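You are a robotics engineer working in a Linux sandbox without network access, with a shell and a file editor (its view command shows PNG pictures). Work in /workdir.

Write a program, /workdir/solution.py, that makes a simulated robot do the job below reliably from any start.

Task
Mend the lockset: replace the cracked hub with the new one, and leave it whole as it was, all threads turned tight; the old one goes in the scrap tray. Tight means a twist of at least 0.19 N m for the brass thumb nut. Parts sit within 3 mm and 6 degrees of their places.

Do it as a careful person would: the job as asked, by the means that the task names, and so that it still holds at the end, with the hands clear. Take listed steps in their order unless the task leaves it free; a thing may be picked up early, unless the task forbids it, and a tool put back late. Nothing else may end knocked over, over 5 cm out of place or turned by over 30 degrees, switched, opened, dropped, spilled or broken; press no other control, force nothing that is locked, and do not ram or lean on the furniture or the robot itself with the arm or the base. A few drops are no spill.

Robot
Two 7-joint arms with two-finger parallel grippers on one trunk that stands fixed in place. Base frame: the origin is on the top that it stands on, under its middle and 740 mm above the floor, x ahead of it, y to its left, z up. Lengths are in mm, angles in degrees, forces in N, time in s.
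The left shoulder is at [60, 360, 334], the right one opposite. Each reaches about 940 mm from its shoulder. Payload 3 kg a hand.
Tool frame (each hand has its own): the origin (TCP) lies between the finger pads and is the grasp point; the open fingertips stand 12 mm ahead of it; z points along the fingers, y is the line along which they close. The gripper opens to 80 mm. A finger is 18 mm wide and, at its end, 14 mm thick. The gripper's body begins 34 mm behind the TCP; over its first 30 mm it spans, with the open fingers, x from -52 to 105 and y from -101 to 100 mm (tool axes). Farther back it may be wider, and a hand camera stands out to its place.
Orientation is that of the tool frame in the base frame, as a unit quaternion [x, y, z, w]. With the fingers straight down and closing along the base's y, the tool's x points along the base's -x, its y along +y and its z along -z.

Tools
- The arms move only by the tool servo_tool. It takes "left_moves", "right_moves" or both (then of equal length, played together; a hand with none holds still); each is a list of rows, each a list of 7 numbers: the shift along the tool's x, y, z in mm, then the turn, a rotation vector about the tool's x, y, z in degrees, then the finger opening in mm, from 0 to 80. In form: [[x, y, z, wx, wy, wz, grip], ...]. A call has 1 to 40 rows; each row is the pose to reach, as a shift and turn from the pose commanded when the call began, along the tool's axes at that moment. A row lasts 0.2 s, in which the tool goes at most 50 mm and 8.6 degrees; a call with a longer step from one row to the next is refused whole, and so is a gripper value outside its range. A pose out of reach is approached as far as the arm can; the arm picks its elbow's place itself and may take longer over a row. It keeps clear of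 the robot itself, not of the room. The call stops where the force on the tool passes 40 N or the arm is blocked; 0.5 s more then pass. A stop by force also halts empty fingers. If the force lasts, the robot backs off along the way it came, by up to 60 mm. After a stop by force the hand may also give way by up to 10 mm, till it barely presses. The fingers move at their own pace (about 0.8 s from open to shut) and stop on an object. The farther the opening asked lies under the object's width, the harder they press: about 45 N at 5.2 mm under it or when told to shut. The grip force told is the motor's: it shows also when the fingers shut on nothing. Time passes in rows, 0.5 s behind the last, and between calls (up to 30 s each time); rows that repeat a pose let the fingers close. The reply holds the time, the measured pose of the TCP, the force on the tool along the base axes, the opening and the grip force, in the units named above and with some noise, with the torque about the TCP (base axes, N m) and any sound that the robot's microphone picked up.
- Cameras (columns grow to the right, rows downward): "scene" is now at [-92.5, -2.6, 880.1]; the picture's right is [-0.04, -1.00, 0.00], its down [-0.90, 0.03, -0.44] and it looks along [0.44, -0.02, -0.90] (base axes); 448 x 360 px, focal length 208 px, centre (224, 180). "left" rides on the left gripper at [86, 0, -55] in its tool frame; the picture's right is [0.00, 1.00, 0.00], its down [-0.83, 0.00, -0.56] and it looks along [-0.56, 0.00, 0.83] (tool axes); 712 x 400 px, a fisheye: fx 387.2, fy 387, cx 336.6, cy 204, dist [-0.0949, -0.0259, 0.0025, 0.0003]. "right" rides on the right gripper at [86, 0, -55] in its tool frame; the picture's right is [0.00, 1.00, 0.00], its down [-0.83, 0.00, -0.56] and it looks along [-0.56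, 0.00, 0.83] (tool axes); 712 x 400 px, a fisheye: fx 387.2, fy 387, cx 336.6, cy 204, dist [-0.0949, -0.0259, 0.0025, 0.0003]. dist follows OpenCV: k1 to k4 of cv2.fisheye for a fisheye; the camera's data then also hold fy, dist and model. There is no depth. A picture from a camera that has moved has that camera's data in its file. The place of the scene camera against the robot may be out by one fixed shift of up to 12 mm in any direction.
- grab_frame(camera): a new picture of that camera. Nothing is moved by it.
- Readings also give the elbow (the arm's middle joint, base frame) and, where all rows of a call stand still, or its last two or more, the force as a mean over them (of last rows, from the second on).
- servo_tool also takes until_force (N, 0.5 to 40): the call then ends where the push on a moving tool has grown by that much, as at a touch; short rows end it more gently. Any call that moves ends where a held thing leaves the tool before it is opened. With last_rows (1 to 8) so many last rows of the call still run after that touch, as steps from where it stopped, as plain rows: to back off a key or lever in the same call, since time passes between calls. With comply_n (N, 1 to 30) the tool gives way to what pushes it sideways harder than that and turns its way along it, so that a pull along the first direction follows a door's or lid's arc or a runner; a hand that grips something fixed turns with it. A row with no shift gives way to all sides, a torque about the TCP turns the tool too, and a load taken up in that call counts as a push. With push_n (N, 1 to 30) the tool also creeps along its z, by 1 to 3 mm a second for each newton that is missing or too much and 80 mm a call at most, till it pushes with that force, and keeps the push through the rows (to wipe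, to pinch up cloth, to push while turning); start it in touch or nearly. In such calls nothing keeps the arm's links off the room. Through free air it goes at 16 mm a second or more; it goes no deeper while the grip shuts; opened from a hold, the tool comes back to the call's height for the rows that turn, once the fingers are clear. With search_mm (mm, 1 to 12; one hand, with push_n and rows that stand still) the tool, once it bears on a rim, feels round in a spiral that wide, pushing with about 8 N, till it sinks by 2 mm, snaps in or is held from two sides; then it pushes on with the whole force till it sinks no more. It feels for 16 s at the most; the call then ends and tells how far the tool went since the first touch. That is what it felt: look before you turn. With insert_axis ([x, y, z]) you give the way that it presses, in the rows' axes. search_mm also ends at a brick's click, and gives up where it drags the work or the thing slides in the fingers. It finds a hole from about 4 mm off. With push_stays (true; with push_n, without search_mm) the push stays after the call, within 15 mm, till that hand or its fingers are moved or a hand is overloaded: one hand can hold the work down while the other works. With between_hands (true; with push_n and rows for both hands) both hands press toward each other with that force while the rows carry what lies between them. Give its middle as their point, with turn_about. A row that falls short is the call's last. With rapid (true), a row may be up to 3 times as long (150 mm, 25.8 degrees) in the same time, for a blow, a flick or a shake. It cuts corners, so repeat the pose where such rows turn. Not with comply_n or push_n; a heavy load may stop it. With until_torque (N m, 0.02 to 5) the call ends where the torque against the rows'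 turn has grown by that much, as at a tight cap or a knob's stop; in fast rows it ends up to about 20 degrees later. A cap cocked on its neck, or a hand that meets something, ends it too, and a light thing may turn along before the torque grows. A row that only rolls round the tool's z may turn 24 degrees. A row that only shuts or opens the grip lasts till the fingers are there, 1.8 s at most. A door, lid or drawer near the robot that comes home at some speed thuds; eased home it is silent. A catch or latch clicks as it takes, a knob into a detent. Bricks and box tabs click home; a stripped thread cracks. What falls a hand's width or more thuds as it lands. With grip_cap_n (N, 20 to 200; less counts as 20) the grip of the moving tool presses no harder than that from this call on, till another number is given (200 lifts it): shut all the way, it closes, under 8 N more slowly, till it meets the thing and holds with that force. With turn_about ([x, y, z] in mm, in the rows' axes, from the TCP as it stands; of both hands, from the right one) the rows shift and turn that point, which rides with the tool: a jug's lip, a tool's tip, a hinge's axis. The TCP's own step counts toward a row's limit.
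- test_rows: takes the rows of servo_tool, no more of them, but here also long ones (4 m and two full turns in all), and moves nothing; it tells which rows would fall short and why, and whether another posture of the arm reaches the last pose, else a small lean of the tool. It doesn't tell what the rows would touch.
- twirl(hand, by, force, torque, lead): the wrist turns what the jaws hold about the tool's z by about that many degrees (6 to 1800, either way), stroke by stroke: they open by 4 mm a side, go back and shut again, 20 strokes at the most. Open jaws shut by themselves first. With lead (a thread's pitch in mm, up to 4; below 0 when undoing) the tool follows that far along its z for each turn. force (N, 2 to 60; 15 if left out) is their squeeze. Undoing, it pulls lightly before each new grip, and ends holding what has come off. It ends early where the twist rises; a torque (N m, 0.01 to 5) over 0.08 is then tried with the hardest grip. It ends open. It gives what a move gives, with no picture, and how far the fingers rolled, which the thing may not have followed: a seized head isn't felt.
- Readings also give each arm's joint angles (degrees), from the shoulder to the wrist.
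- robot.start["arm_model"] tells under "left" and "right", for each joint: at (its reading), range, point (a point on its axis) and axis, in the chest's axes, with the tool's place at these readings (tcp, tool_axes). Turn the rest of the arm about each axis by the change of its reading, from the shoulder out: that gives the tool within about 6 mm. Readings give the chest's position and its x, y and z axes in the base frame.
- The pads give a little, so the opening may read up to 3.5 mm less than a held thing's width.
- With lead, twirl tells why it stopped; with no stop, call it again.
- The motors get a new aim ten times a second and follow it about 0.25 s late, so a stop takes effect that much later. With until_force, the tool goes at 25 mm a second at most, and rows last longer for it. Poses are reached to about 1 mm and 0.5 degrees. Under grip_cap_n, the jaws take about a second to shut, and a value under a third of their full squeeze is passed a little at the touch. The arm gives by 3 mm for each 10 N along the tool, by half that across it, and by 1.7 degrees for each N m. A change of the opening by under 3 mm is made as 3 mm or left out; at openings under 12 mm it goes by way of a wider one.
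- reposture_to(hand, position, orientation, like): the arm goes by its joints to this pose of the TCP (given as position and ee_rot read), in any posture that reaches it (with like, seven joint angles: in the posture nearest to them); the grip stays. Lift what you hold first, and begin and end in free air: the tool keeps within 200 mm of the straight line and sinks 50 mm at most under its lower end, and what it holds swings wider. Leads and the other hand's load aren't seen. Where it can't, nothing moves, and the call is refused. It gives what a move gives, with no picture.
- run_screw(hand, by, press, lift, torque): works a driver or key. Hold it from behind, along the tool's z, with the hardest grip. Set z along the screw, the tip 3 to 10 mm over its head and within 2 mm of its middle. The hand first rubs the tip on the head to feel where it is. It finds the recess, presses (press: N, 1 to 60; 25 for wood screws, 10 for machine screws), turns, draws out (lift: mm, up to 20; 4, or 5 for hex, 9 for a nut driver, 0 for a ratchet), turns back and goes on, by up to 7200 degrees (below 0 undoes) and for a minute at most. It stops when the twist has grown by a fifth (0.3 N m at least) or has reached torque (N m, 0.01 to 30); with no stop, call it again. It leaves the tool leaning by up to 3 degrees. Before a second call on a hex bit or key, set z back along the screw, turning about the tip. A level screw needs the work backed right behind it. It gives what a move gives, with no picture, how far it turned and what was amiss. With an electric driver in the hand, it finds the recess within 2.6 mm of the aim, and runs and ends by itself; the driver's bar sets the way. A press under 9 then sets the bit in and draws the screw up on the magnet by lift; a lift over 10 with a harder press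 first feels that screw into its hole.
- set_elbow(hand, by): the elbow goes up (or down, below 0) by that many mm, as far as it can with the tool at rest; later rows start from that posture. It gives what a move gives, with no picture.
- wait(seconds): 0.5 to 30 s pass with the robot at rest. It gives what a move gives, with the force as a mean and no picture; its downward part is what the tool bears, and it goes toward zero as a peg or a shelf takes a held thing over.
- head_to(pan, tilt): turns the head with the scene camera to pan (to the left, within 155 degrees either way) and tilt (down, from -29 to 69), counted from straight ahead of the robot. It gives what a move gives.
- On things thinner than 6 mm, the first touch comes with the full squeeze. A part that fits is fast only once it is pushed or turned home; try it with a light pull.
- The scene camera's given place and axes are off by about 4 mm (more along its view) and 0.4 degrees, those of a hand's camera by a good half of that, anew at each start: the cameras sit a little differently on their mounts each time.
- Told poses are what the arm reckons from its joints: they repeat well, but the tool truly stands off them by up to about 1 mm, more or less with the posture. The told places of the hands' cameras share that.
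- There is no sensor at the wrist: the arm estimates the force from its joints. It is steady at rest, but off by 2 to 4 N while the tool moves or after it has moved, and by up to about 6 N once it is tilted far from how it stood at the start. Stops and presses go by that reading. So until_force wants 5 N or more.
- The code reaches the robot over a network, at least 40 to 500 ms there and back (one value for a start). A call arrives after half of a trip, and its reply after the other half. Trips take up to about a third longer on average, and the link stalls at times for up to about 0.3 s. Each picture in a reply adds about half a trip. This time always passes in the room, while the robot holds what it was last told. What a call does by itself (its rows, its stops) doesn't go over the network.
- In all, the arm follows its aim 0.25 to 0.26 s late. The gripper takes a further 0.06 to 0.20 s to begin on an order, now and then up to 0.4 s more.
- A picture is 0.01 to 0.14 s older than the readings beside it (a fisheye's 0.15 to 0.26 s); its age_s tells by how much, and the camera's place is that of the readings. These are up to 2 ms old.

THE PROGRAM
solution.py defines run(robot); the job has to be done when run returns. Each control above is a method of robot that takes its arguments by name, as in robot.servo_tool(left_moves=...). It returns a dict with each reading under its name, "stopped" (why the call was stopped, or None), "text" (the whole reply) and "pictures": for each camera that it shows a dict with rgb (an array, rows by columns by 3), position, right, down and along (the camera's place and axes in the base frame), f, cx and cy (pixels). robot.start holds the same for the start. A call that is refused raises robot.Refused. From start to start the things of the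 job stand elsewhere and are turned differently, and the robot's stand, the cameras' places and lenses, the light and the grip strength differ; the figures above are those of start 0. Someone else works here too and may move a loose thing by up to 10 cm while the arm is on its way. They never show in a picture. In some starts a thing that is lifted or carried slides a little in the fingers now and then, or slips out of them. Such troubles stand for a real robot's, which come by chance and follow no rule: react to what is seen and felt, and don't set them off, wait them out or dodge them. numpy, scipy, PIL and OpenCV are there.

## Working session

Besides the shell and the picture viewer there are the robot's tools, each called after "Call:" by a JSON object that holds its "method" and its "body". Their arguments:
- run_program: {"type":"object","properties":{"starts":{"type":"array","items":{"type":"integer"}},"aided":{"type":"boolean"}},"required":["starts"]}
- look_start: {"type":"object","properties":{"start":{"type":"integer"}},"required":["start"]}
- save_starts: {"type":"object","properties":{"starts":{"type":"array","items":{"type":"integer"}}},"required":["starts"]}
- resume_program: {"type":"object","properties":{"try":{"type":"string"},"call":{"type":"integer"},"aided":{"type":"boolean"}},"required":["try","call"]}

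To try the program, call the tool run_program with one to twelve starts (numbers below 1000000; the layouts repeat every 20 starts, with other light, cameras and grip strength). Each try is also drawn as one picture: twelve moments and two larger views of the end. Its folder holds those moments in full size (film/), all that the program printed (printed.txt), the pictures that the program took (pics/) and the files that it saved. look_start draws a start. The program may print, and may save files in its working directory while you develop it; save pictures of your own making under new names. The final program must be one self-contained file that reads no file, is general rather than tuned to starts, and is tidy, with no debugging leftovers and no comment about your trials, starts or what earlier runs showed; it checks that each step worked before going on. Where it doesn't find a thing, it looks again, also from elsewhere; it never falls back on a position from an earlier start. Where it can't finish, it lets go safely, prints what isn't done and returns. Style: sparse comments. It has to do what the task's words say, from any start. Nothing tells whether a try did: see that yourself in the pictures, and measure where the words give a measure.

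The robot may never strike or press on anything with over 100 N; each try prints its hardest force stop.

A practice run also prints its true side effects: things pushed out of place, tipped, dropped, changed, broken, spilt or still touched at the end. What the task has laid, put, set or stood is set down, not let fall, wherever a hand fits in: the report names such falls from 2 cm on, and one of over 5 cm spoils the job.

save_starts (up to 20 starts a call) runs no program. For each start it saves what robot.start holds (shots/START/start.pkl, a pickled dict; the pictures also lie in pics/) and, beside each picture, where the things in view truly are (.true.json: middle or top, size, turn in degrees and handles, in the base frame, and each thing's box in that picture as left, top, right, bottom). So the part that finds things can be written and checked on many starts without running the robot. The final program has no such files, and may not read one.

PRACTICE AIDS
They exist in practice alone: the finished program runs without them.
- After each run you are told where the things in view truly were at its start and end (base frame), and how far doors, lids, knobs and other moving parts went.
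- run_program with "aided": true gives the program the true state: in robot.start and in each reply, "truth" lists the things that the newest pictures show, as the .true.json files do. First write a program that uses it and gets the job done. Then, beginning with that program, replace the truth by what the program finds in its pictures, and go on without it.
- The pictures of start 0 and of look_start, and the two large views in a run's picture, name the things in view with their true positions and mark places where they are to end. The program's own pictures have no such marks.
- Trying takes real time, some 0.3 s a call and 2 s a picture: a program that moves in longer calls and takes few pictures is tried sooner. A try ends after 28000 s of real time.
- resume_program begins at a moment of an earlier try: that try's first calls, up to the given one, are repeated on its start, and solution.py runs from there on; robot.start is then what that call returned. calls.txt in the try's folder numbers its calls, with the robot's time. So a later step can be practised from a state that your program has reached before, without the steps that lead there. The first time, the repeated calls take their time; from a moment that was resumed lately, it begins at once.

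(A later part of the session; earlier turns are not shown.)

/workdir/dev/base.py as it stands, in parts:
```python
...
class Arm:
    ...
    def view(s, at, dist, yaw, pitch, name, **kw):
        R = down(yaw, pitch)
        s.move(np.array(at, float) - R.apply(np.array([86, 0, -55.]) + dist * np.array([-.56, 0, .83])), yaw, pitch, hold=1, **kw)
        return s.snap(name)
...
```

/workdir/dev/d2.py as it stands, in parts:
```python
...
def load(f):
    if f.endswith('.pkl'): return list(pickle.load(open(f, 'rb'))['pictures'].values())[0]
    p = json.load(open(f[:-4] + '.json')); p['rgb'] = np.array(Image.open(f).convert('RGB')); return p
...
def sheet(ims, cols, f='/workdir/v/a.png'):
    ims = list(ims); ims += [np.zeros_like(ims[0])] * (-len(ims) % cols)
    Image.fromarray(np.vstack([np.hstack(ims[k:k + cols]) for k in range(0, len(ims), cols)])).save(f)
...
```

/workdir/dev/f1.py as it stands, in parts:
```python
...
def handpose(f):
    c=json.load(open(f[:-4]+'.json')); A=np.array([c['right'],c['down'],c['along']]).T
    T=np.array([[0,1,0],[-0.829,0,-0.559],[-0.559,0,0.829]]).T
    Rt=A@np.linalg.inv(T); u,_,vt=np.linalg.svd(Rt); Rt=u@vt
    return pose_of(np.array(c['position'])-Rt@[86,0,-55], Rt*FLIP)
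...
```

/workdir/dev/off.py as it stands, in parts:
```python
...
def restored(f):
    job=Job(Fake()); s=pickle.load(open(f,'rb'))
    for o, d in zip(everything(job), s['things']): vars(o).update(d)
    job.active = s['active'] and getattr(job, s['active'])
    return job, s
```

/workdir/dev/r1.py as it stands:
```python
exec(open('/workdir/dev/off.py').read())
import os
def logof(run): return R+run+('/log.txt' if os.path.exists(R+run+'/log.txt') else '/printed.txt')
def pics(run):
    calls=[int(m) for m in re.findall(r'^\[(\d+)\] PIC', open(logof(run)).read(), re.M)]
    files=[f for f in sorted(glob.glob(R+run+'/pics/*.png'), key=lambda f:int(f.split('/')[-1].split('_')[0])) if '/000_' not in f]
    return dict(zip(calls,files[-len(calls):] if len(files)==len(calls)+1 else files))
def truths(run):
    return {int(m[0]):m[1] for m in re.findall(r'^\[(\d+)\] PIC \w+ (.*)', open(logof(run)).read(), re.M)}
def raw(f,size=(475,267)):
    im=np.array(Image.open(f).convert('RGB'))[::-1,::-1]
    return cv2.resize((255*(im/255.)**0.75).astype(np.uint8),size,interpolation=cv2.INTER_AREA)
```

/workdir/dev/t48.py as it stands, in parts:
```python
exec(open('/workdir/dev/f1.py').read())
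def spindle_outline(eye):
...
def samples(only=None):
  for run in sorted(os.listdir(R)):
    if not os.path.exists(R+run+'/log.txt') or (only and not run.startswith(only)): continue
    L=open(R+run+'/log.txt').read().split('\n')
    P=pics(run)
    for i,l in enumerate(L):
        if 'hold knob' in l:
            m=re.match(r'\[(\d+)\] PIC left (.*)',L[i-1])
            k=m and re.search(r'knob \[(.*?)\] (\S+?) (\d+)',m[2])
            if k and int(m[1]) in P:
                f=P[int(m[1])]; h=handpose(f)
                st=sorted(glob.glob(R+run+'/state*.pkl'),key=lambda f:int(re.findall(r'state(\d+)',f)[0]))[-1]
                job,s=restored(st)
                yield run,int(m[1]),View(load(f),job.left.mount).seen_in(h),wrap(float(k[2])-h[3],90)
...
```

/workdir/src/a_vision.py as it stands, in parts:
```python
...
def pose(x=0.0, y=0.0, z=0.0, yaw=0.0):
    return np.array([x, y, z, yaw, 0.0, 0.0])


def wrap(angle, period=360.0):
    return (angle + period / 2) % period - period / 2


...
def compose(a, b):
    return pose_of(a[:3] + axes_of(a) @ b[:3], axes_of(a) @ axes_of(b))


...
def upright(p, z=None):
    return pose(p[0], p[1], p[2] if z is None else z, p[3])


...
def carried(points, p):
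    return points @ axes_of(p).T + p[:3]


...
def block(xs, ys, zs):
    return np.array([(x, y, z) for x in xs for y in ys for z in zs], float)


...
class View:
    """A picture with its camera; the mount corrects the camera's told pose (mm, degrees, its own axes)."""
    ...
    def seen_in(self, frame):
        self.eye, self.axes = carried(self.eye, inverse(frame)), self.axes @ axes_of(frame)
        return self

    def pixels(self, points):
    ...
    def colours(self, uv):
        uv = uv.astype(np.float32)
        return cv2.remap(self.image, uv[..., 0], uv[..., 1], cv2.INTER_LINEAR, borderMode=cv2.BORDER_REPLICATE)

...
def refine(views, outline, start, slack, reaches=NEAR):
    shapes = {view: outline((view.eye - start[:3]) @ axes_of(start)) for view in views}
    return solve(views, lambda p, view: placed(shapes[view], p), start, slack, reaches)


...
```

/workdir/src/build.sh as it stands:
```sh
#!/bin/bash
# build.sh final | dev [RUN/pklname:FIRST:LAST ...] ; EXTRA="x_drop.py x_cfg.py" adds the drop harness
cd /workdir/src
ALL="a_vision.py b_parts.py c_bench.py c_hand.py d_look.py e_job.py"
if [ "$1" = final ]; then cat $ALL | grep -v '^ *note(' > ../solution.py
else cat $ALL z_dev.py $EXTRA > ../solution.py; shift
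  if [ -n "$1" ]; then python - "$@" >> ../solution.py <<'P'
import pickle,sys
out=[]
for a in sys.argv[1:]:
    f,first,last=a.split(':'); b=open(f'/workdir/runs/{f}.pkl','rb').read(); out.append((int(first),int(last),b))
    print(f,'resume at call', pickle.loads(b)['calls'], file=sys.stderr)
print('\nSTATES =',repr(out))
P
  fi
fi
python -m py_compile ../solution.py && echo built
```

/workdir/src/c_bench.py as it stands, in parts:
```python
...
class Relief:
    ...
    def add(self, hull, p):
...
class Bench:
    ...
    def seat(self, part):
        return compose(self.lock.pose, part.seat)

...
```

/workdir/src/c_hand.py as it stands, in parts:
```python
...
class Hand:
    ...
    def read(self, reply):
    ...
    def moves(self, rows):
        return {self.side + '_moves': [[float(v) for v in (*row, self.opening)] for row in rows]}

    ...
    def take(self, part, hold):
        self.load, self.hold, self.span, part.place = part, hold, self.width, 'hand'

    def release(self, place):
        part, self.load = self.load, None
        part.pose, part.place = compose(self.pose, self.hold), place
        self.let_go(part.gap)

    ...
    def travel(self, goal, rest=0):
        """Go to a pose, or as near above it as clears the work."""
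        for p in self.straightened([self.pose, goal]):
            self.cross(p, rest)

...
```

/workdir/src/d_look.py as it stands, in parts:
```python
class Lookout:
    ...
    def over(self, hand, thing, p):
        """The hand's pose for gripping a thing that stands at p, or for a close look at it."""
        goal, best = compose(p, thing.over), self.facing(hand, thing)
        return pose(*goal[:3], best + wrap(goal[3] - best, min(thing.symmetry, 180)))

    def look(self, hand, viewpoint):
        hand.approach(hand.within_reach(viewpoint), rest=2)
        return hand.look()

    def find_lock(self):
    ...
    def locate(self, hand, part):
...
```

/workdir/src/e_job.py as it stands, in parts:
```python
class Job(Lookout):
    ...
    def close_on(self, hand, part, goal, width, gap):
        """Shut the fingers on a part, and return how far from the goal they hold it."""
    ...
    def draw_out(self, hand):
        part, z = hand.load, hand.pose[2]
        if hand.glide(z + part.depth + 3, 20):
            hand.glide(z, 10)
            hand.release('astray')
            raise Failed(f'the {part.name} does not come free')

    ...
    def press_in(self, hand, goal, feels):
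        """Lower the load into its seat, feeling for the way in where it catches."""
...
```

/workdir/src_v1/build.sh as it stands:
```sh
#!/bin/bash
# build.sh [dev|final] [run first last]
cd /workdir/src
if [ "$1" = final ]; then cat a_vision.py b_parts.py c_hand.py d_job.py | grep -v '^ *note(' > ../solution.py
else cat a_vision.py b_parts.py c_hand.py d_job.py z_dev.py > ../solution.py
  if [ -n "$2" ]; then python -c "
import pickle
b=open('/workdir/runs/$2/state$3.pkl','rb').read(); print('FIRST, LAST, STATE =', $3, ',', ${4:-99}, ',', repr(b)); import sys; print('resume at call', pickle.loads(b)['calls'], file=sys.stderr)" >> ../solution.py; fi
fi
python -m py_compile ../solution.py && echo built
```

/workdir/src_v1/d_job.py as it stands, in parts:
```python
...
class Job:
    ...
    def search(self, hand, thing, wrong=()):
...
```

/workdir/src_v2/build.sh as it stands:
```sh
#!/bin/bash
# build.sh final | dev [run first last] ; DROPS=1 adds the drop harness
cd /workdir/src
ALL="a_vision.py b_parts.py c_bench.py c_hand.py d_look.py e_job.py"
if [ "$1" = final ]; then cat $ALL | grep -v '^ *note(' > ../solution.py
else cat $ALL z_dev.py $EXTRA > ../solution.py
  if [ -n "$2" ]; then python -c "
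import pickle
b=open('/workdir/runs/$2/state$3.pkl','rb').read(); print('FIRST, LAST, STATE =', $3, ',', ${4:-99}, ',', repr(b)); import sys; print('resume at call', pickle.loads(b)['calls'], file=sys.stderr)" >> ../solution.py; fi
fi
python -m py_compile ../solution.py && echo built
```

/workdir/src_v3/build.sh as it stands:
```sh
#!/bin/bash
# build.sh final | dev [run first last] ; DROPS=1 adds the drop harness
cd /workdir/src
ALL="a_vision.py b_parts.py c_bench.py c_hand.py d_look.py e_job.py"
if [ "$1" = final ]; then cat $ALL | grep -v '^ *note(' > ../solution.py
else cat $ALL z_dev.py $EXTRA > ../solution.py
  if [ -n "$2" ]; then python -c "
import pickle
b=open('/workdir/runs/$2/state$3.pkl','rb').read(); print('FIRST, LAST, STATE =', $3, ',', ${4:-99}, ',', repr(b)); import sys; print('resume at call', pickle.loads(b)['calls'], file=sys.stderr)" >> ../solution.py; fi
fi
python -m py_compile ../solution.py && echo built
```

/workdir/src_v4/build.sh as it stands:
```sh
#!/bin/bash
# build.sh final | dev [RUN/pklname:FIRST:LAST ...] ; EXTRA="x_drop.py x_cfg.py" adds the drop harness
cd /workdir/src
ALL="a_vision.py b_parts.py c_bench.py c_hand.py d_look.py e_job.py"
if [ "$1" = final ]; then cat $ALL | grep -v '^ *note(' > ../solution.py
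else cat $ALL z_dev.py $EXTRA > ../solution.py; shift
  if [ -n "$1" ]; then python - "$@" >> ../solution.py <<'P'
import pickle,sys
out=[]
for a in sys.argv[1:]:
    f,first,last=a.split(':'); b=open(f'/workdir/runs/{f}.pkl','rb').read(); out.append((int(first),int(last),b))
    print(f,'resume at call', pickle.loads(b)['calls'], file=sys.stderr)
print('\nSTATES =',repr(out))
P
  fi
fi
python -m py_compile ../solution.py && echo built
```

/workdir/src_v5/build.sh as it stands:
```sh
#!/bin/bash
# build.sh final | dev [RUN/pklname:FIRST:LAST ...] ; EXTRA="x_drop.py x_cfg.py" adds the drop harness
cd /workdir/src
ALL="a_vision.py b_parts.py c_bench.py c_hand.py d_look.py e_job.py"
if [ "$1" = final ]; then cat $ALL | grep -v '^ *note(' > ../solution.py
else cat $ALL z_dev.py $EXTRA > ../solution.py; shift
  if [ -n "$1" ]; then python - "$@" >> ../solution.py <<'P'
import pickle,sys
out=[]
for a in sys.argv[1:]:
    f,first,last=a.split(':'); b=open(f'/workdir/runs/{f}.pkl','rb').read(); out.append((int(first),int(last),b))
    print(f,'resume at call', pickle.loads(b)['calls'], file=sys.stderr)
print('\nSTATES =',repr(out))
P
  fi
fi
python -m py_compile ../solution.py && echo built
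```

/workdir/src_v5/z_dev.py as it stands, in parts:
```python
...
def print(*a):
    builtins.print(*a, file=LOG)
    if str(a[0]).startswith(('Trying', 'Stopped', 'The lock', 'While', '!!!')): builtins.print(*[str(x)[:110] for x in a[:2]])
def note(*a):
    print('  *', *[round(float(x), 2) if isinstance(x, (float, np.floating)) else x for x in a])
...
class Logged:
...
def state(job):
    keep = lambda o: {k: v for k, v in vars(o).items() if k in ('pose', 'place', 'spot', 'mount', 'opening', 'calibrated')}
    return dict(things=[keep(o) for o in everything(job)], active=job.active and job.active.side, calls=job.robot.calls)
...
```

```bash
cd /workdir; grep -n "" runs/031_start48/calls.txt | sed -n 434,442p | cut -c1-150; grep -h "latch\|bolt" shots/0/*.true.json | head; python - <<'E'
import json,glob
names=set()
for f in glob.glob('/workdir/shots/*/*.true.json')+glob.glob('/workdir/shots/*/pics/*.true.json'):
    d=json.load(open(f))
    for t in (d if isinstance(d,list) else d.get('things',[])): names.add(t['name'])
print(names)
E
cat > src/x_turn.py <<'E'
def run(robot):
    job = Job(Logged(robot)); hand = job.left; hand.opening = 0
    for by in [5] * 9 + [-5] * 3:
        r = robot.servo_tool(**hand.moves([np.array([0, 0, 0, 0, 0, -1.0]) * by * min(k, 3) / 3 for k in range(1, 6)]), until_torque=0.3)
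        hand.read(r)
        t = robot.grab_frame(camera='left')['truth']
        builtins.print(round(hand.pose[3], 1), r['left_wrist_torque'], r['left_force'], (r['stopped'] or '')[:40], [(x['name'].split()[-1], round(x['yaw'], 1)) for x in t if x['name'].split()[-1] in ('hub', 'knob', 'latch', 'rose')])
E
EXTRA=x_turn.py src/build.sh dev
```

```text
434:434 849.9 s servo_tool
435:435 851.8 s servo_tool
436:436 868.7 s servo_tool
437:437 878.5 s servo_tool
438:438 879.6 s servo_tool
439:439 880.8 s servo_tool
440:440 882.3 s servo_tool
441:441 882.5 s grab_frame
442:442 885.4 s servo_tool
{'knob rose', 'paint pot', 'lock cover', 'paint brush', 'lock work board', 'porcelain door knob', 'drop cloth', 'lock leaflet', 'filler spreader', 'scrap tray', 'mud pan', 'new hub', 'brass thumb nut', 'wax pad', 'wax tin', 'lock case'}
builtgrep: shots/0/*.true.json: No such file or directory
```

Call:
{"method": "resume_program", "body": {"try": "031_start48", "call": 437, "aided": true}}

```text
start 48: the program ran to its end; ended at 902 s after 24 calls; force stops 0; side effects: rl knob is still touched; picture: runs/032_start48/film.png
truly, at the start (base frame, mm): new hub middle [322.0, -12.0, 31.0], turned 95.0 degrees; lock cover middle [375.0, 170.0, 49.0], turned -90.0 degrees; knob rose middle [375.0, 138.0, 49.0], turned -90.0 degrees; porcelain door knob middle [375.0, 138.0, 64.0], turned -90.0 degrees; brass thumb nut middle [339.0, 231.0, 50.0], turned -90.0 degrees; brass thumb nut middle [411.0, 109.0, 50.0], turned -90.0 degrees; scrap tray top [455.0, -145.0, 16.0], turned -90.0 degrees; scrap tray middle [455.0, -145.0, 23.0], turned -90.0 degrees; lock case middle [375.0, 178.0, 34.0], turned -90.0 degrees; lock leaflet middle [655.0, 170.0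, 133.0], turned -90.0 degrees; lock work board middle [375.0, 170.0, 24.0], turned -90.0 degrees; drop cloth middle [478.0, -390.0, 25.0], its own corners [[558.0, -487.0, 7.0], [511.0, -393.0, 1.0], [560.0, -312.0, 40.0], [396.0, -386.0, 3.0]], 16% lying open; filler spreader middle [881.0, -357.0, 169.0], turned 95.0 degrees
truly, at the end (base frame, mm): lock cover middle [375.0, 169.0, 48.0], turned -89.0 degrees; knob rose middle [375.0, 137.0, 49.0], turned -95.0 degrees; porcelain door knob middle [375.0, 137.0, 65.0], turned -92.0 degrees; brass thumb nut middle [338.0, 230.0, 50.0], turned -84.0 degrees; brass thumb nut middle [412.0, 109.0, 50.0], turned -98.0 degrees; cracked hub middle [456.0, -146.0, 35.0], turned -90.0 degrees; scrap tray top [455.0, -146.0, 16.0], turned -90.0 degrees; lock case middle [375.0, 178.0, 34.0], turned -89.0 degrees; lock work board middle [375.0, 169.0, 24.0], turned -90.0 degrees; lock leaflet middle [655.0, 170.0, 133.0], turned -90.0 degrees; scrap tray middle [455.0, -146.0, 23.0], turned -90.0 degrees; drop cloth middle [478.0, -390.0, 25.0], its own corners [[558.0, -487.0, 7.0], [511.0, -393.0, 1.0], [560.0, -312.0, 40.0], [396.0, -386.0, 3.0]], 16% lying open
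6.8 [-0.17, -0.08, 0.11] [-0.6, 1.8, 0.6]  [('hub', 67.0), ('rose', -97.0), ('knob', -110.0), ('hub', -90.0)]
11.6 [-0.07, -0.02, 0.0] [-0.7, 1.2, 0.6]  [('hub', 75.0), ('rose', -97.0), ('knob', -105.0), ('hub', -90.0)]
16.7 [-0.14, -0.29, 0.11] [-3.5, 1.8, 0.3]  [('hub', 76.0), ('rose', -97.0), ('knob', -100.0), ('hub', -90.0)]
21.5 [-0.23, -0.2, 0.01] [-1.9, 4.7, -0.3]  [('hub', 80.0), ('rose', -96.0), ('knob', -96.0), ('hub', -90.0)]
26.4 [-0.01, -0.06, 0.0] [-0.9, 3.9, -0.8]  [('hub', 86.0), ('rose', -96.0), ('knob', -91.0), ('hub', -90.0)]
31.6 [-0.15, 0.01, 0.05] [-0.2, 2.2, -0.6]  [('hub', 91.0), ('rose', -96.0), ('knob', -85.0)]
36.5 [-0.26, -0.2, 0.02] [-1.2, 5.5, -1.7]  [('hub', 93.0), ('rose', -96.0), ('knob', -80.0)]
40.2 [-0.24, -0.17, -0.06] [-2.4, 0.4, -1.7] stopped in row 4 (left hand): the torque [('hub', 95.0), ('rose', -95.0), ('knob', -77.0)]
41.1 [-0.17, -0.05, 0.03] [-1.5, 1.2, -2.5] stopped in row 3 (left hand): the torque [('hub', 95.0), ('rose', -95.0), ('knob', -77.0)]
36.3 [-0.07, 0.06, 0.11] [-0.5, 1.4, -1.0]  [('hub', 95.0), ('rose', -95.0), ('knob', -82.0)]
31.5 [-0.12, -0.11, 0.11] [-1.7, 1.0, -0.9]  [('hub', 95.0), ('rose', -95.0), ('knob', -87.0)]
26.2 [-0.11, -0.21, 0.12] [-2.7, 1.8, -1.6]  [('hub', 93.0), ('rose', -95.0), ('knob', -92.0), ('hub', -90.0)]
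```

```bash
cd /workdir; cat > src/x_turn.py <<'E'
def run(robot):
    job = Job(Logged(robot)); hand = job.left; b = job.bench; job.find_lock()
    pickle.dump(state(job), open('state0.pkl', 'wb'))
    rng = np.random.default_rng(int(np.asarray(robot.start['pictures']['scene']['rgb']).sum()))
    knob = b.knob
    for turn in np.array([-34, -12, 10, 32]) + rng.uniform(-11, 11, 4):
        hand.opening = 76
        knob.pose = b.seat(knob); job.locate(hand, knob)
        goal = job.over(hand, knob, knob.pose) + pose(yaw=turn)
        hold = compose(job.close_on(hand, knob, goal, 53, 76), pose(z=-68.5)); hand.take(knob, hold)
        home = hand.pose.copy()
        job.draw_out(hand)
        L = b.lock.pose
        for k, p in enumerate([upright(home, 143) - pose(yaw=turn), pose(L[0], L[1] + 170, 135, 0), pose(L[0], L[1] + 170, 135, 50), pose(L[0], L[1] + 170, 135, -50)]):
            hand.travel(p, rest=2); hand.look(); note('spindle', k, hand.pose)
        hand.travel(home)
        if not job.press_in(hand, home, ({}, {'search_mm': 2.5})): break
        hand.release('lock')
E
EXTRA=x_turn.py src/build.sh dev
```

```text
built
```

Call:
{"method": "run_program", "body": {"starts": [32,33,34,35,36,39,43,48], "aided": true}}

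```text
start 32: the program ran to its end; ended at 176 s after 115 calls; force stops 0; side effects: none; picture: runs/033_start32/film.png
truly, at the start (base frame, mm): new hub middle [297.0, -13.0, 31.0], turned 9.0 degrees; lock cover middle [375.0, 120.0, 49.0], turned -90.0 degrees; knob rose middle [375.0, 88.0, 49.0], turned -90.0 degrees; porcelain door knob middle [375.0, 88.0, 64.0], turned -90.0 degrees; brass thumb nut middle [339.0, 181.0, 50.0], turned -90.0 degrees; brass thumb nut middle [411.0, 59.0, 50.0], turned -90.0 degrees; scrap tray top [455.0, -195.0, 16.0], turned -90.0 degrees; lock leaflet middle [655.0, 120.0, 133.0], turned -90.0 degrees; scrap tray middle [455.0, -195.0, 23.0], turned -90.0 degrees; wax tin middle [940.0, 360.0, 175.0], turned 90.0 degrees; lock case middle [375.0, 128.0, 34.0], turned -90.0 degrees; lock work board middle [375.0, 120.0, 24.0], turned -90.0 degrees; wax pad middle [930.0, 520.0, 175.0]; drop cloth middle [478.0, -440.0, 25.0], its own corners [[558.0, -537.0, 7.0], [511.0, -443.0, 1.0], [560.0, -362.0, 40.0], [396.0, -436.0, 3.0]], 16% lying open
truly, at the end (base frame, mm): new hub middle [297.0, -13.0, 31.0], turned 9.0 degrees; lock cover middle [375.0, 120.0, 49.0], turned -90.0 degrees; knob rose middle [375.0, 89.0, 49.0], turned -90.0 degrees; porcelain door knob middle [375.0, 89.0, 64.0], turned -91.0 degrees; brass thumb nut middle [339.0, 181.0, 50.0], turned -90.0 degrees; brass thumb nut middle [411.0, 59.0, 50.0], turned -90.0 degrees; scrap tray top [455.0, -195.0, 16.0], turned -90.0 degrees; lock case middle [375.0, 129.0, 34.0], turned -90.0 degrees; lock work board middle [375.0, 120.0, 24.0], turned -90.0 degrees; lock leaflet middle [655.0, 120.0, 133.0], turned -90.0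 degrees; drop cloth middle [478.0, -440.0, 25.0], its own corners [[558.0, -537.0, 7.0], [511.0, -443.0, 1.0], [560.0, -362.0, 40.0], [396.0, -436.0, 3.0]], 16% lying open; scrap tray middle [455.0, -195.0, 23.0], turned -90.0 degrees; filler spreader middle [881.0, -407.0, 169.0], turned 95.0 degrees

start 33: the program ran to its end; ended at 200 s after 112 calls; force stops 0; side effects: none; picture: runs/033_start33/film.png
truly, at the start (base frame, mm): new hub middle [217.0, 26.0, 31.0], turned 102.0 degrees; lock cover middle [325.0, 170.0, 49.0], turned -90.0 degrees; knob rose middle [325.0, 138.0, 49.0], turned -90.0 degrees; porcelain door knob middle [325.0, 138.0, 64.0], turned -90.0 degrees; brass thumb nut middle [289.0, 231.0, 50.0], turned -90.0 degrees; brass thumb nut middle [361.0, 109.0, 50.0], turned -90.0 degrees; scrap tray top [405.0, -145.0, 16.0], turned -90.0 degrees; paint brush middle [952.0, -32.0, 167.0], turned 170.0 degrees; filler spreader middle [831.0, -357.0, 169.0], turned 95.0 degrees; lock leaflet middle [605.0, 170.0, 133.0], turned -90.0 degrees; wax tin middle [890.0, 410.0, 175.0], turned 90.0 degrees; mud pan middle [1000.0, -350.0, 190.0], turned 90.0 degrees; scrap tray middle [405.0, -145.0, 23.0], turned -90.0 degrees; wax pad middle [880.0, 570.0, 175.0]
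truly, at the end (base frame, mm): new hub middle [217.0, 26.0, 31.0], turned 102.0 degrees; lock cover middle [325.0, 170.0, 49.0], turned -90.0 degrees; knob rose middle [325.0, 137.0, 49.0], turned -90.0 degrees; porcelain door knob middle [324.0, 138.0, 64.0], turned -90.0 degrees; brass thumb nut middle [289.0, 231.0, 50.0], turned -90.0 degrees; brass thumb nut middle [361.0, 109.0, 50.0], turned -90.0 degrees; scrap tray top [405.0, -145.0, 16.0], turned -90.0 degrees; lock case middle [325.0, 178.0, 34.0], turned -90.0 degrees; lock work board middle [325.0, 170.0, 24.0], turned -90.0 degrees; lock leaflet middle [605.0, 170.0, 133.0], turned -90.0 degrees; scrap tray middle [405.0, -145.0, 23.0], turned -90.0 degrees; drop cloth middle [428.0, -390.0, 25.0], its own corners [[508.0, -487.0, 7.0], [461.0, -393.0, 1.0], [510.0, -312.0, 40.0], [346.0, -386.0, 3.0]], 16% lying open; filler spreader middle [831.0, -357.0, 169.0], turned 95.0 degrees

start 34: the program ran to its end; ended at 183 s after 111 calls; force stops 0; side effects: none; picture: runs/033_start34/film.png
truly, at the start (base frame, mm): new hub middle [390.0, -91.0, 31.0], turned 124.0 degrees; lock cover middle [325.0, 120.0, 49.0], turned -90.0 degrees; knob rose middle [325.0, 88.0, 49.0], turned -90.0 degrees; porcelain door knob middle [325.0, 88.0, 64.0], turned -90.0 degrees; brass thumb nut middle [289.0, 181.0, 50.0], turned -90.0 degrees; brass thumb nut middle [361.0, 59.0, 50.0], turned -90.0 degrees; scrap tray top [405.0, -195.0, 16.0], turned -90.0 degrees; lock leaflet middle [605.0, 120.0, 133.0], turned -90.0 degrees; scrap tray middle [405.0, -195.0, 23.0], turned -90.0 degrees; lock case middle [325.0, 128.0, 34.0], turned -90.0 degrees; lock work board middle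 [325.0, 120.0, 24.0], turned -90.0 degrees; wax tin middle [890.0, 360.0, 175.0], turned 90.0 degrees; drop cloth middle [428.0, -440.0, 25.0], its own corners [[508.0, -537.0, 7.0], [461.0, -443.0, 1.0], [510.0, -362.0, 40.0], [346.0, -436.0, 3.0]], 16% lying open
truly, at the end (base frame, mm): new hub middle [390.0, -91.0, 31.0], turned 124.0 degrees; lock cover middle [325.0, 120.0, 49.0], turned -90.0 degrees; knob rose middle [326.0, 89.0, 49.0], turned -90.0 degrees; porcelain door knob middle [325.0, 89.0, 64.0], turned -90.0 degrees; brass thumb nut middle [289.0, 181.0, 50.0], turned -90.0 degrees; brass thumb nut middle [361.0, 59.0, 50.0], turned -90.0 degrees; cracked hub middle [325.0, 89.0, 35.0], turned -90.0 degrees; scrap tray top [405.0, -195.0, 16.0], turned -90.0 degrees; lock case middle [325.0, 129.0, 34.0], turned -90.0 degrees; lock work board middle [325.0, 120.0, 24.0], turned -90.0 degrees; lock leaflet middle [605.0, 120.0, 133.0], turned -90.0 degrees; scrap tray middle [405.0, -195.0, 23.0], turned -90.0 degrees; drop cloth middle [428.0, -440.0, 25.0], its own corners [[508.0, -537.0, 7.0], [461.0, -443.0, 1.0], [510.0, -362.0, 40.0], [346.0, -436.0, 3.0]], 16% lying open; filler spreader middle [831.0, -407.0, 169.0], turned 95.0 degrees

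start 35: the program ran to its end; ended at 154 s after 114 calls; force stops 0; side effects: none; picture: runs/033_start35/film.png
truly, at the start (base frame, mm): new hub middle [334.0, 1.0, 31.0], turned 47.0 degrees; lock cover middle [375.0, 170.0, 49.0], turned -90.0 degrees; knob rose middle [375.0, 138.0, 49.0], turned -90.0 degrees; porcelain door knob middle [375.0, 138.0, 64.0], turned -90.0 degrees; brass thumb nut middle [339.0, 231.0, 50.0], turned -90.0 degrees; brass thumb nut middle [411.0, 109.0, 50.0], turned -90.0 degrees; scrap tray top [455.0, -145.0, 16.0], turned -90.0 degrees; lock leaflet middle [664.0, 148.0, 133.0], turned -90.0 degrees; scrap tray middle [455.0, -145.0, 23.0], turned -90.0 degrees; wax tin middle [940.0, 410.0, 175.0], turned 90.0 degrees; lock case middle [375.0, 178.0, 34.0], turned -90.0 degrees; lock work board middle [375.0, 170.0, 24.0], turned -90.0 degrees; wax pad middle [930.0, 570.0, 175.0]; drop cloth middle [478.0, -390.0, 25.0], its own corners [[558.0, -487.0, 7.0], [511.0, -393.0, 1.0], [560.0, -312.0, 40.0], [396.0, -386.0, 3.0]], 16% lying open; paint brush middle [1002.0, -32.0, 167.0], turned 170.0 degrees
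truly, at the end (base frame, mm): new hub middle [334.0, 1.0, 31.0], turned 47.0 degrees; lock cover middle [375.0, 170.0, 49.0], turned -90.0 degrees; knob rose middle [375.0, 139.0, 49.0], turned -90.0 degrees; porcelain door knob middle [376.0, 139.0, 64.0], turned -90.0 degrees; brass thumb nut middle [339.0, 231.0, 50.0], turned -90.0 degrees; brass thumb nut middle [411.0, 109.0, 50.0], turned -90.0 degrees; scrap tray top [455.0, -145.0, 16.0], turned -90.0 degrees; lock case middle [375.0, 179.0, 34.0], turned -90.0 degrees; lock work board middle [375.0, 170.0, 24.0], turned -90.0 degrees; lock leaflet middle [664.0, 148.0, 133.0], turned -90.0 degrees; scrap tray middle [455.0, -145.0, 23.0], turned -90.0 degrees; drop cloth middle [478.0, -390.0, 25.0], its own corners [[558.0, -487.0, 7.0], [511.0, -393.0, 1.0], [560.0, -312.0, 40.0], [396.0, -386.0, 3.0]], 16% lying open

start 36: the program ran to its end; ended at 159 s after 113 calls; force stops 0; side effects: none; picture: runs/033_start36/film.png
truly, at the start (base frame, mm): new hub middle [284.0, 3.0, 31.0], turned -95.0 degrees; lock cover middle [325.0, 120.0, 49.0], turned -90.0 degrees; knob rose middle [325.0, 88.0, 49.0], turned -90.0 degrees; porcelain door knob middle [325.0, 88.0, 64.0], turned -90.0 degrees; brass thumb nut middle [289.0, 181.0, 50.0], turned -90.0 degrees; brass thumb nut middle [361.0, 59.0, 50.0], turned -90.0 degrees; scrap tray top [363.0, -144.0, 16.0], turned 106.0 degrees; paint brush middle [952.0, -82.0, 167.0], turned 170.0 degrees; filler spreader middle [831.0, -407.0, 169.0], turned 95.0 degrees; lock leaflet middle [613.0, 80.0, 133.0], turned -90.0 degrees; lock case middle [325.0, 128.0, 34.0], turned -90.0 degrees; lock work board middle [325.0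, 120.0, 24.0], turned -90.0 degrees; mud pan middle [1000.0, -400.0, 190.0], turned 90.0 degrees
truly, at the end (base frame, mm): new hub middle [284.0, 3.0, 31.0], turned -95.0 degrees; lock cover middle [325.0, 120.0, 49.0], turned -90.0 degrees; knob rose middle [325.0, 88.0, 49.0], turned -90.0 degrees; porcelain door knob middle [325.0, 89.0, 64.0], turned -83.0 degrees; brass thumb nut middle [289.0, 181.0, 50.0], turned -90.0 degrees; brass thumb nut middle [361.0, 59.0, 50.0], turned -90.0 degrees; scrap tray top [363.0, -144.0, 16.0], turned 106.0 degrees; lock case middle [325.0, 128.0, 34.0], turned -90.0 degrees; lock work board middle [325.0, 120.0, 24.0], turned -90.0 degrees; scrap tray middle [363.0, -144.0, 23.0], turned 106.0 degrees; lock leaflet middle [613.0, 80.0, 133.0], turned -90.0 degrees; drop cloth middle [428.0, -440.0, 25.0], its own corners [[508.0, -537.0, 7.0], [461.0, -443.0, 1.0], [510.0, -362.0, 40.0], [346.0, -436.0, 3.0]], 16% lying open; filler spreader middle [831.0, -407.0, 169.0], turned 95.0 degrees

start 39: the program ran to its end; ended at 152 s after 113 calls; force stops 0; side effects: none; picture: runs/033_start39/film.png
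truly, at the start (base frame, mm): new hub middle [342.0, -9.0, 31.0], turned -3.0 degrees; lock cover middle [375.0, 120.0, 49.0], turned -90.0 degrees; knob rose middle [375.0, 88.0, 49.0], turned -90.0 degrees; porcelain door knob middle [375.0, 88.0, 64.0], turned -90.0 degrees; brass thumb nut middle [339.0, 181.0, 50.0], turned -90.0 degrees; brass thumb nut middle [411.0, 59.0, 50.0], turned -90.0 degrees; scrap tray top [426.0, -149.0, 16.0], turned -137.0 degrees; lock leaflet middle [655.0, 120.0, 133.0], turned -90.0 degrees; lock case middle [375.0, 128.0, 34.0], turned -90.0 degrees; lock work board middle [375.0, 120.0, 24.0], turned -90.0 degrees; scrap tray middle [426.0, -149.0, 23.0], turned -137.0 degrees; paint brush middle [1002.0, -82.0, 167.0], turned 170.0 degrees; filler spreader middle [881.0, -407.0, 169.0], turned 95.0 degrees
truly, at the end (base frame, mm): new hub middle [342.0, -9.0, 31.0], turned -3.0 degrees; lock cover middle [375.0, 120.0, 49.0], turned -90.0 degrees; knob rose middle [375.0, 89.0, 49.0], turned -90.0 degrees; porcelain door knob middle [375.0, 88.0, 64.0], turned -91.0 degrees; brass thumb nut middle [339.0, 181.0, 50.0], turned -90.0 degrees; brass thumb nut middle [411.0, 59.0, 50.0], turned -90.0 degrees; scrap tray top [426.0, -149.0, 16.0], turned -137.0 degrees; lock case middle [375.0, 129.0, 34.0], turned -90.0 degrees; lock work board middle [375.0, 120.0, 24.0], turned -90.0 degrees; scrap tray middle [426.0, -149.0, 23.0], turned -137.0 degrees; lock leaflet middle [655.0, 120.0, 133.0], turned -90.0 degrees; drop cloth middle [478.0, -440.0, 25.0], its own corners [[558.0, -537.0, 7.0], [511.0, -443.0, 1.0], [560.0, -362.0, 40.0], [396.0, -436.0, 3.0]], 16% lying open; filler spreader middle [881.0,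 -407.0, 169.0], turned 95.0 degrees

start 43: the program ran to its end; ended at 148 s after 112 calls; force stops 0; side effects: none; picture: runs/033_start43/film.png
truly, at the start (base frame, mm): new hub middle [280.0, -17.0, 31.0], turned 159.0 degrees; lock cover middle [375.0, 120.0, 49.0], turned -90.0 degrees; knob rose middle [375.0, 88.0, 49.0], turned -90.0 degrees; porcelain door knob middle [375.0, 88.0, 64.0], turned -90.0 degrees; brass thumb nut middle [339.0, 181.0, 50.0], turned -90.0 degrees; brass thumb nut middle [411.0, 59.0, 50.0], turned -90.0 degrees; scrap tray top [391.0, -163.0, 16.0], turned -169.0 degrees; lock leaflet middle [655.0, 120.0, 133.0], turned -90.0 degrees; lock case middle [375.0, 128.0, 34.0], turned -90.0 degrees; wax tin middle [940.0, 360.0, 175.0], turned 90.0 degrees; lock work board middle [375.0, 120.0, 24.0], turned -90.0 degrees; scrap tray middle [391.0, -163.0, 23.0], turned -169.0 degrees; wax pad middle [930.0, 520.0, 175.0]
truly, at the end (base frame, mm): new hub middle [280.0, -17.0, 31.0], turned 159.0 degrees; lock cover middle [375.0, 120.0, 49.0], turned -90.0 degrees; knob rose middle [374.0, 88.0, 49.0], turned -90.0 degrees; porcelain door knob middle [374.0, 89.0, 64.0], turned -92.0 degrees; brass thumb nut middle [339.0, 181.0, 50.0], turned -90.0 degrees; brass thumb nut middle [411.0, 59.0, 50.0], turned -90.0 degrees; scrap tray top [391.0, -163.0, 16.0], turned -169.0 degrees; lock case middle [375.0, 129.0, 34.0], turned -90.0 degrees; lock work board middle [375.0, 120.0, 24.0], turned -90.0 degrees; scrap tray middle [391.0, -163.0, 23.0], turned -169.0 degrees; lock leaflet middle [655.0, 120.0, 133.0], turned -90.0 degrees; drop cloth middle [478.0, -440.0, 25.0], its own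 corners [[558.0, -537.0, 7.0], [511.0, -443.0, 1.0], [560.0, -362.0, 40.0], [396.0, -436.0, 3.0]], 16% lying open; filler spreader middle [881.0, -407.0, 169.0], turned 95.0 degrees

start 48: the program ran to its end; ended at 165 s after 112 calls; force stops 0; side effects: none; picture: runs/033_start48/film.png
truly, at the start (base frame, mm): new hub middle [322.0, -12.0, 31.0], turned 95.0 degrees; lock cover middle [375.0, 170.0, 49.0], turned -90.0 degrees; knob rose middle [375.0, 138.0, 49.0], turned -90.0 degrees; porcelain door knob middle [375.0, 138.0, 64.0], turned -90.0 degrees; brass thumb nut middle [339.0, 231.0, 50.0], turned -90.0 degrees; brass thumb nut middle [411.0, 109.0, 50.0], turned -90.0 degrees; scrap tray top [455.0, -145.0, 16.0], turned -90.0 degrees; scrap tray middle [455.0, -145.0, 23.0], turned -90.0 degrees; lock case middle [375.0, 178.0, 34.0], turned -90.0 degrees; lock leaflet middle [655.0, 170.0, 133.0], turned -90.0 degrees; lock work board middle [375.0, 170.0, 24.0], turned -90.0 degrees; drop cloth middle [478.0, -390.0, 25.0], its own corners [[558.0, -487.0, 7.0], [511.0, -393.0, 1.0], [560.0, -312.0, 40.0], [396.0, -386.0, 3.0]], 16% lying open; filler spreader middle [881.0, -357.0, 169.0], turned 95.0 degrees
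truly, at the end (base frame, mm): new hub middle [322.0, -12.0, 31.0], turned 95.0 degrees; lock cover middle [375.0, 170.0, 49.0], turned -90.0 degrees; knob rose middle [375.0, 139.0, 49.0], turned -90.0 degrees; porcelain door knob middle [374.0, 139.0, 64.0], turned -90.0 degrees; brass thumb nut middle [339.0, 231.0, 50.0], turned -90.0 degrees; brass thumb nut middle [411.0, 109.0, 50.0], turned -90.0 degrees; scrap tray top [455.0, -145.0, 16.0], turned -90.0 degrees; lock case middle [375.0, 179.0, 34.0], turned -90.0 degrees; lock work board middle [375.0, 170.0, 24.0], turned -90.0 degrees; lock leaflet middle [655.0, 170.0, 133.0], turned -90.0 degrees; scrap tray middle [455.0, -145.0, 23.0], turned -90.0 degrees; drop cloth middle [478.0, -390.0, 25.0], its own corners [[558.0, -487.0, 7.0], [511.0, -393.0, 1.0], [560.0, -312.0, 40.0], [396.0, -386.0, 3.0]], 16% lying open
```

```bash
cd /workdir; cat > dev/sp.py <<'E'
exec(open('/workdir/dev/f1.py').read())
def groups():
  for run in sorted(os.listdir(R)):
    if not run.startswith('033'): continue
    L=open(R+run+'/log.txt').read().split('\n'); P=pics(run); job,s=restored(R+run+'/state0.pkl'); g=[]
    for i,l in enumerate(L):
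        if '* spindle' in l:
            m=re.match(r'\[(\d+)\] PIC left (.*)',L[i-1]); k=re.search(r'knob \[(.*?)\] (\S+?) (\d+)',m[2])
            f=P[int(m[1])]; h=handpose(f)
            g.append((f,View(load(f),job.left.mount).seen_in(h),wrap(float(k[2])-h[3],90) if k else np.nan))
            if len(g)==4: yield run,g; g=[]
if sys.argv[1:]==['show']:
    ims=[]
    for n,(run,g) in enumerate(groups()):
        if n%4==(n//4)%4:
          for f,v,t in g:
            im=np.array(Image.open(f).convert('RGB'))[::-1,::-1][130:230,330:420]
            im=cv2.resize((255*(im/255.)**0.7).astype(np.uint8),None,fx=2,fy=2,interpolation=cv2.INTER_CUBIC)
            cv2.putText(im,f'{run[9:]} {t:.0f}',(4,16),0,0.55,(0,255,0),2); ims.append(im)
    sheet(ims,8)
E
python dev/sp.py show
```

```text
(no output)
```

View /workdir/v/a.png

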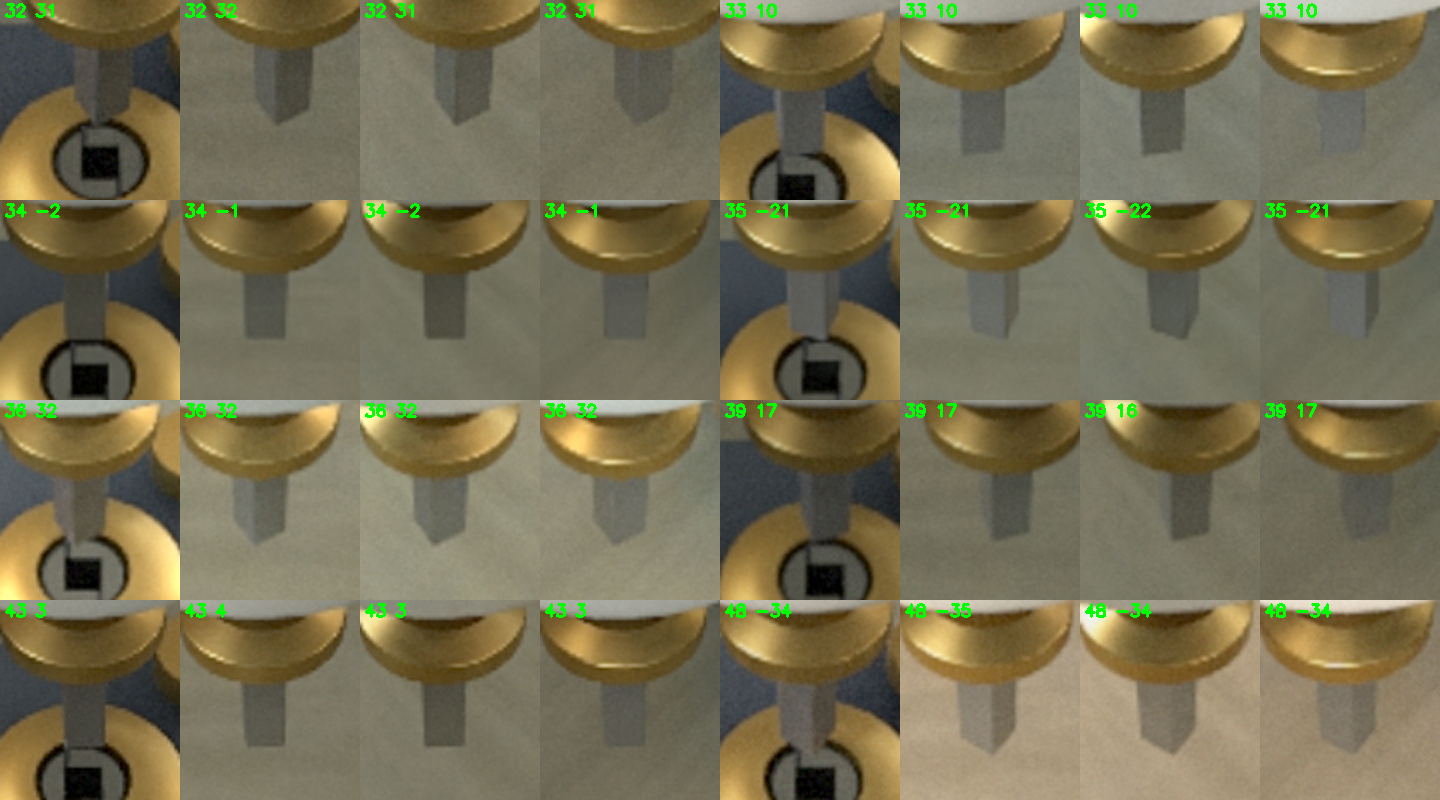

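```bash
cd /workdir; cat > dev/sp2.py <<'E'
exec(open('/workdir/dev/sp.py').read())
def spindle_turn(views, hold, mode=0):
    """The turn of the held knob's square spindle, from the silhouette of its end."""
    end = views[0].pixels(carried(np.array([-3, 0, 0]), hold))
    grid = end + (np.mgrid[:160, :192].transpose(1, 2, 0)[..., ::-1] - [96, 80]) / 4
    patches = [cv2.Laplacian(cv2.GaussianBlur(view.colours(grid),(0,0),3),-1) if mode==1 else view.colours(grid) for view in views]
    if mode==2: patches=[p/p.mean(2,keepdims=True) for p in patches]
    def merit(turn):
        corners = views[0].pixels(carried(block((-4, 4), (-4, 4), (0, 30)), hold + pose(yaw=turn)))
        mask = cv2.fillConvexPoly(np.zeros((112, 144), np.float32), cv2.convexHull(np.int32((corners - end) * 4 + [72.5, 56.5])), 1)
        if mode==1: mask=cv2.Laplacian(cv2.GaussianBlur(mask,(0,0),4),-1)
        return sum(cv2.matchTemplate(np.ascontiguousarray(channel), mask, cv2.TM_CCOEFF_NORMED) ** 2 for patch in patches for channel in cv2.split(patch)).max()
    return max(range(-45, 45), key=merit)
E=[]
for run,g in groups():
    held,sh=refine([g[0][1]],held_knob_outline,pose(0,0,-68.5),(1,0.5,0,0,0,0))
    true=np.mean([t for _,_,t in g[1:]]); V=[v for _,v,_ in g]; t0=time.time()
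    r=[wrap(spindle_turn(vs,held,m)-true,90) for m in (0,1,2) for vs in (V[1:],V[1:2],V[2:],V[:1])]
    E.append(r); print(run,'%.0f'%true,np.round(r).astype(int),round(time.time()-t0,1))
print(np.sqrt((np.array(E)**2).mean(0)).round(1)); print(np.abs(E).max(0).round(1))
E
python dev/sp2.py
```

```text
033_start32 31 [ -2  -2  -2   4  -2  -2  -2 -39  -8  26   2   4] 7.2
033_start32 15 [ -3  -7  -3  21  -3  -3  -3 -18  -7  -7  -7  25] 6.2
033_start32 -9 [  1   3  -1 -43   4   4   4   3   8   8   8 -43] 6.9
033_start32 -43 [  1   1   0  -5   1   2   0 -38  32  39   9 -28] 6.4
033_start33 34 [ -3 -29  -3  18  -3  -3  -3 -35   1  -3   3  -2] 6.8
033_start33 10 [ -5  -6  -5 -22  -8  -5  -8 -24  -1  -1  -4 -16] 6.6
033_start33 -7 [  2   4   1 -13   4   6   4   9   6   6   6  15] 6.2
033_start33 -29 [  3   0   3  17   4   3   3  21   7  27   7 -28] 6.3
033_start34 27 [ -3  -5  -3  29  -5  -5  -3 -32  -5  -7  -3   7] 6.3
033_start34 13 [ -2  -7  -2 -13  -2  -2  -2 -17  -2  -2  -4  -4] 6.3
033_start34 -1 [ 4  0  4 36  2  0  2  0  4 -6  4 36] 6.3
033_start34 -28 [  3   3   3 -25   3   3   3  33  -5  -1 -16 -43] 6.3
033_start35 27 [ -7 -24  -5  20  -4  -5  -1 -26  -1   2  -4  14] 6.3
033_start35 12 [ -9  -9  -9  14  -4   1  -4 -11  -1   1  -1  -4] 6.3
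033_start35 -5 [  2   1   2  45   2   2   2   8   1   5   1 -32] 6.5
033_start35 -21 [ 4  7  1 17  1  4  1 19 17 17 10  1] 7.0
033_start36 32 [ -3  -9  -3 -11  -3  -9  -2 -38  -2   4  -9  -3] 6.5
033_start36 15 [ -3  -7  -3  13  -3  -1  -3 -17  -1   8  -5  15] 6.3
033_start36 -9 [  2   2   1 -14   2   2   4   4   8   4   7  19] 6.3
033_start36 -31 [  1   1   1 -30   1   1   1  24  11  30   8 -34] 6.4
033_start39 34 [ -2  -2  -2  29  -2  -2  -2 -39  -3   5  -3  -2] 6.3
033_start39 17 [ -3 -16  -3   7  -3  -3  -3 -21  -3  -3  -3  -3] 6.8
033_start39 -21 [ 3  7  3 18  7  7  7 21 17 17 17 35] 6.3
033_start39 -26 [ 5  5  3 40  5  3  5 28 12 22  9 40] 6.2
033_start43 25 [ -4  -6  -4 -22  -4  -4  -4 -28   1 -29  -1   6] 6.3
033_start43 14 [ -4  -7  -2  -1  -2  -2  -7 -22 -16 -10   0 -16] 6.1
033_start43 3 [ -2  -5   0  -5  -2  -4  -2  -5   0 -18   0  -5] 6.6
033_start43 -27 [  3   3   3 -11   3   3   3 -42   9  23   3  40] 6.3
033_start48 31 [ -3  -9  -3  19  -3  -3  -3 -26  -3  19  -3   6] 6.6
033_start48 12 [ -5  -6  -3 -24  -3  -4  -3 -10  -3 -10  -2 -24] 6.1
033_start48 -3 [ 3  1  3 43  1  1  1  4  1  7  1 43] 6.2
033_start48 -34 [  3   3  -2  12   3   3   3 -30  15  28  15 -40] 7.0
[ 3.6  8.8  3.1 23.1  3.4  3.6  3.5 24.6  9.5 16.1  7.  24.7]
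[ 9.5 29.   9.5 44.9  7.9  8.9  7.9 42.4 32.3 39.3 16.7 43.1]
```

```bash
cd /workdir; cat > dev/sp2.py <<'E'
exec(open('/workdir/dev/sp.py').read())
def spindle_turn(views, hold, h):
    end = views[0].pixels(carried(np.array([-3, 0, 0]), hold))
    grid = end + (np.mgrid[:160, :192].transpose(1, 2, 0)[..., ::-1] - [96, 80]) / 4
    planes = [plane for view in views for plane in cv2.split(view.colours(grid))]
    def merit(turn):
        corners = views[0].pixels(carried(block((-h, h), (-h, h), (0, 30)), hold + pose(yaw=turn)))
        mask = cv2.fillConvexPoly(np.zeros((112, 144), np.float32), cv2.convexHull(np.int32((corners - end) * 4 + [72.5, 56.5])), 1)
        return sum(cv2.matchTemplate(plane, mask, cv2.TM_CCOEFF_NORMED) ** 2 for plane in planes).max()
    return max(range(-45, 45), key=merit)
E=[]
for run,g in groups():
    held,sh=refine([g[0][1]],held_knob_outline,pose(0,0,-68.5),(1,0.5,0,0,0,0))
    true=np.mean([t for _,_,t in g[1:]]); V=[v for _,v,_ in g]; t0=time.time()
    r=[wrap(spindle_turn(vs,held,h)-true,90) for h in (3.9,3.8,3.7) for vs in (V[1:],V[2:])]+[wrap(spindle_turn(V[1:],pose(0,0,-68.5),3.8)-true,90)]
    E.append(r); print(run,'%.0f'%true,np.round(r).astype(int),round(time.time()-t0,1))
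print(np.sqrt((np.array(E)**2).mean(0)).round(1)); print(np.abs(E).max(0).round(1))
E
python dev/sp2.py
```

```text
033_start32 31 [ 0  0 -1 -1 -1  0  0] 6.3
033_start32 15 [-3 -2 -2 -1 -1 -1 -2] 5.8
033_start32 -9 [ 0 -1 -1 -3 -3 -3  0] 6.2
033_start32 -43 [ 1 -1  0  0  0 -1  0] 5.9
033_start33 34 [-1 -2  1 -1 -1  0 -2] 5.7
033_start33 10 [-4 -4 -4 -4 -2 -2 -5] 6.2
033_start33 -7 [ 0  0 -2 -2 -3 -3 -1] 6.5
033_start33 -29 [ 2  2  0  0 -2 -2 -1] 6.4
033_start34 27 [-4 -4 -1  0  0  1  0] 5.9
033_start34 13 [-2 -2 -2 -1  0  0 -1] 6.5
033_start34 -1 [4 4 3 5 5 5 6] 7.2
033_start34 -28 [2 0 0 0 0 0 1] 7.2
033_start35 27 [-5 -3 -5  0 -1  0 -5] 7.4
033_start35 12 [-9 -6 -9 -6 -7 -6 -9] 7.3
033_start35 -5 [ 1  1 -1 -2 -2 -4 -1] 6.2
033_start35 -21 [ 3  2  2  0 -1 -1  2] 5.9
033_start36 32 [-2 -2 -1 -1 -1  0 -1] 5.7
033_start36 15 [-3 -2 -1 -2  1  1 -1] 6.0
033_start36 -9 [ 0  0 -2 -2 -3 -3 -3] 6.2
033_start36 -31 [-1 -1  1  0 -2 -2  1] 7.3
033_start39 34 [-1 -1 -3 -3 -1 -2 -2] 7.0
033_start39 17 [-4 -4 -6 -2 -3 -2 -4] 6.4
033_start39 -21 [ 2  2  1 -1 -2 -3  0] 5.5
033_start39 -26 [ 4  1  1  2  1 -1  2] 5.9
033_start43 25 [-3 -3 -2 -1 -1  0 -2] 6.4
033_start43 14 [-3 -2 -1 -2 -1  1 -2] 6.9
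033_start43 3 [-1  0 -1  2 -1  4 -1] 7.0
033_start43 -27 [ 2 -1  1 -1 -1 -1  0] 7.4
033_start48 31 [-2 -3 -1 -2 -1 -1 -1] 7.3
033_start48 12 [-4 -1 -1  1  0  0 -3] 5.9
033_start48 -3 [-1 -3 -3 -3 -5 -5 -1] 5.7
033_start48 -34 [ 1  1 -2  1 -1  0  0] 5.9
[3.  2.4 2.7 2.2 2.4 2.5 2.8]
[9.5 6.5 9.5 6.5 7.5 6.5 9.5]
```

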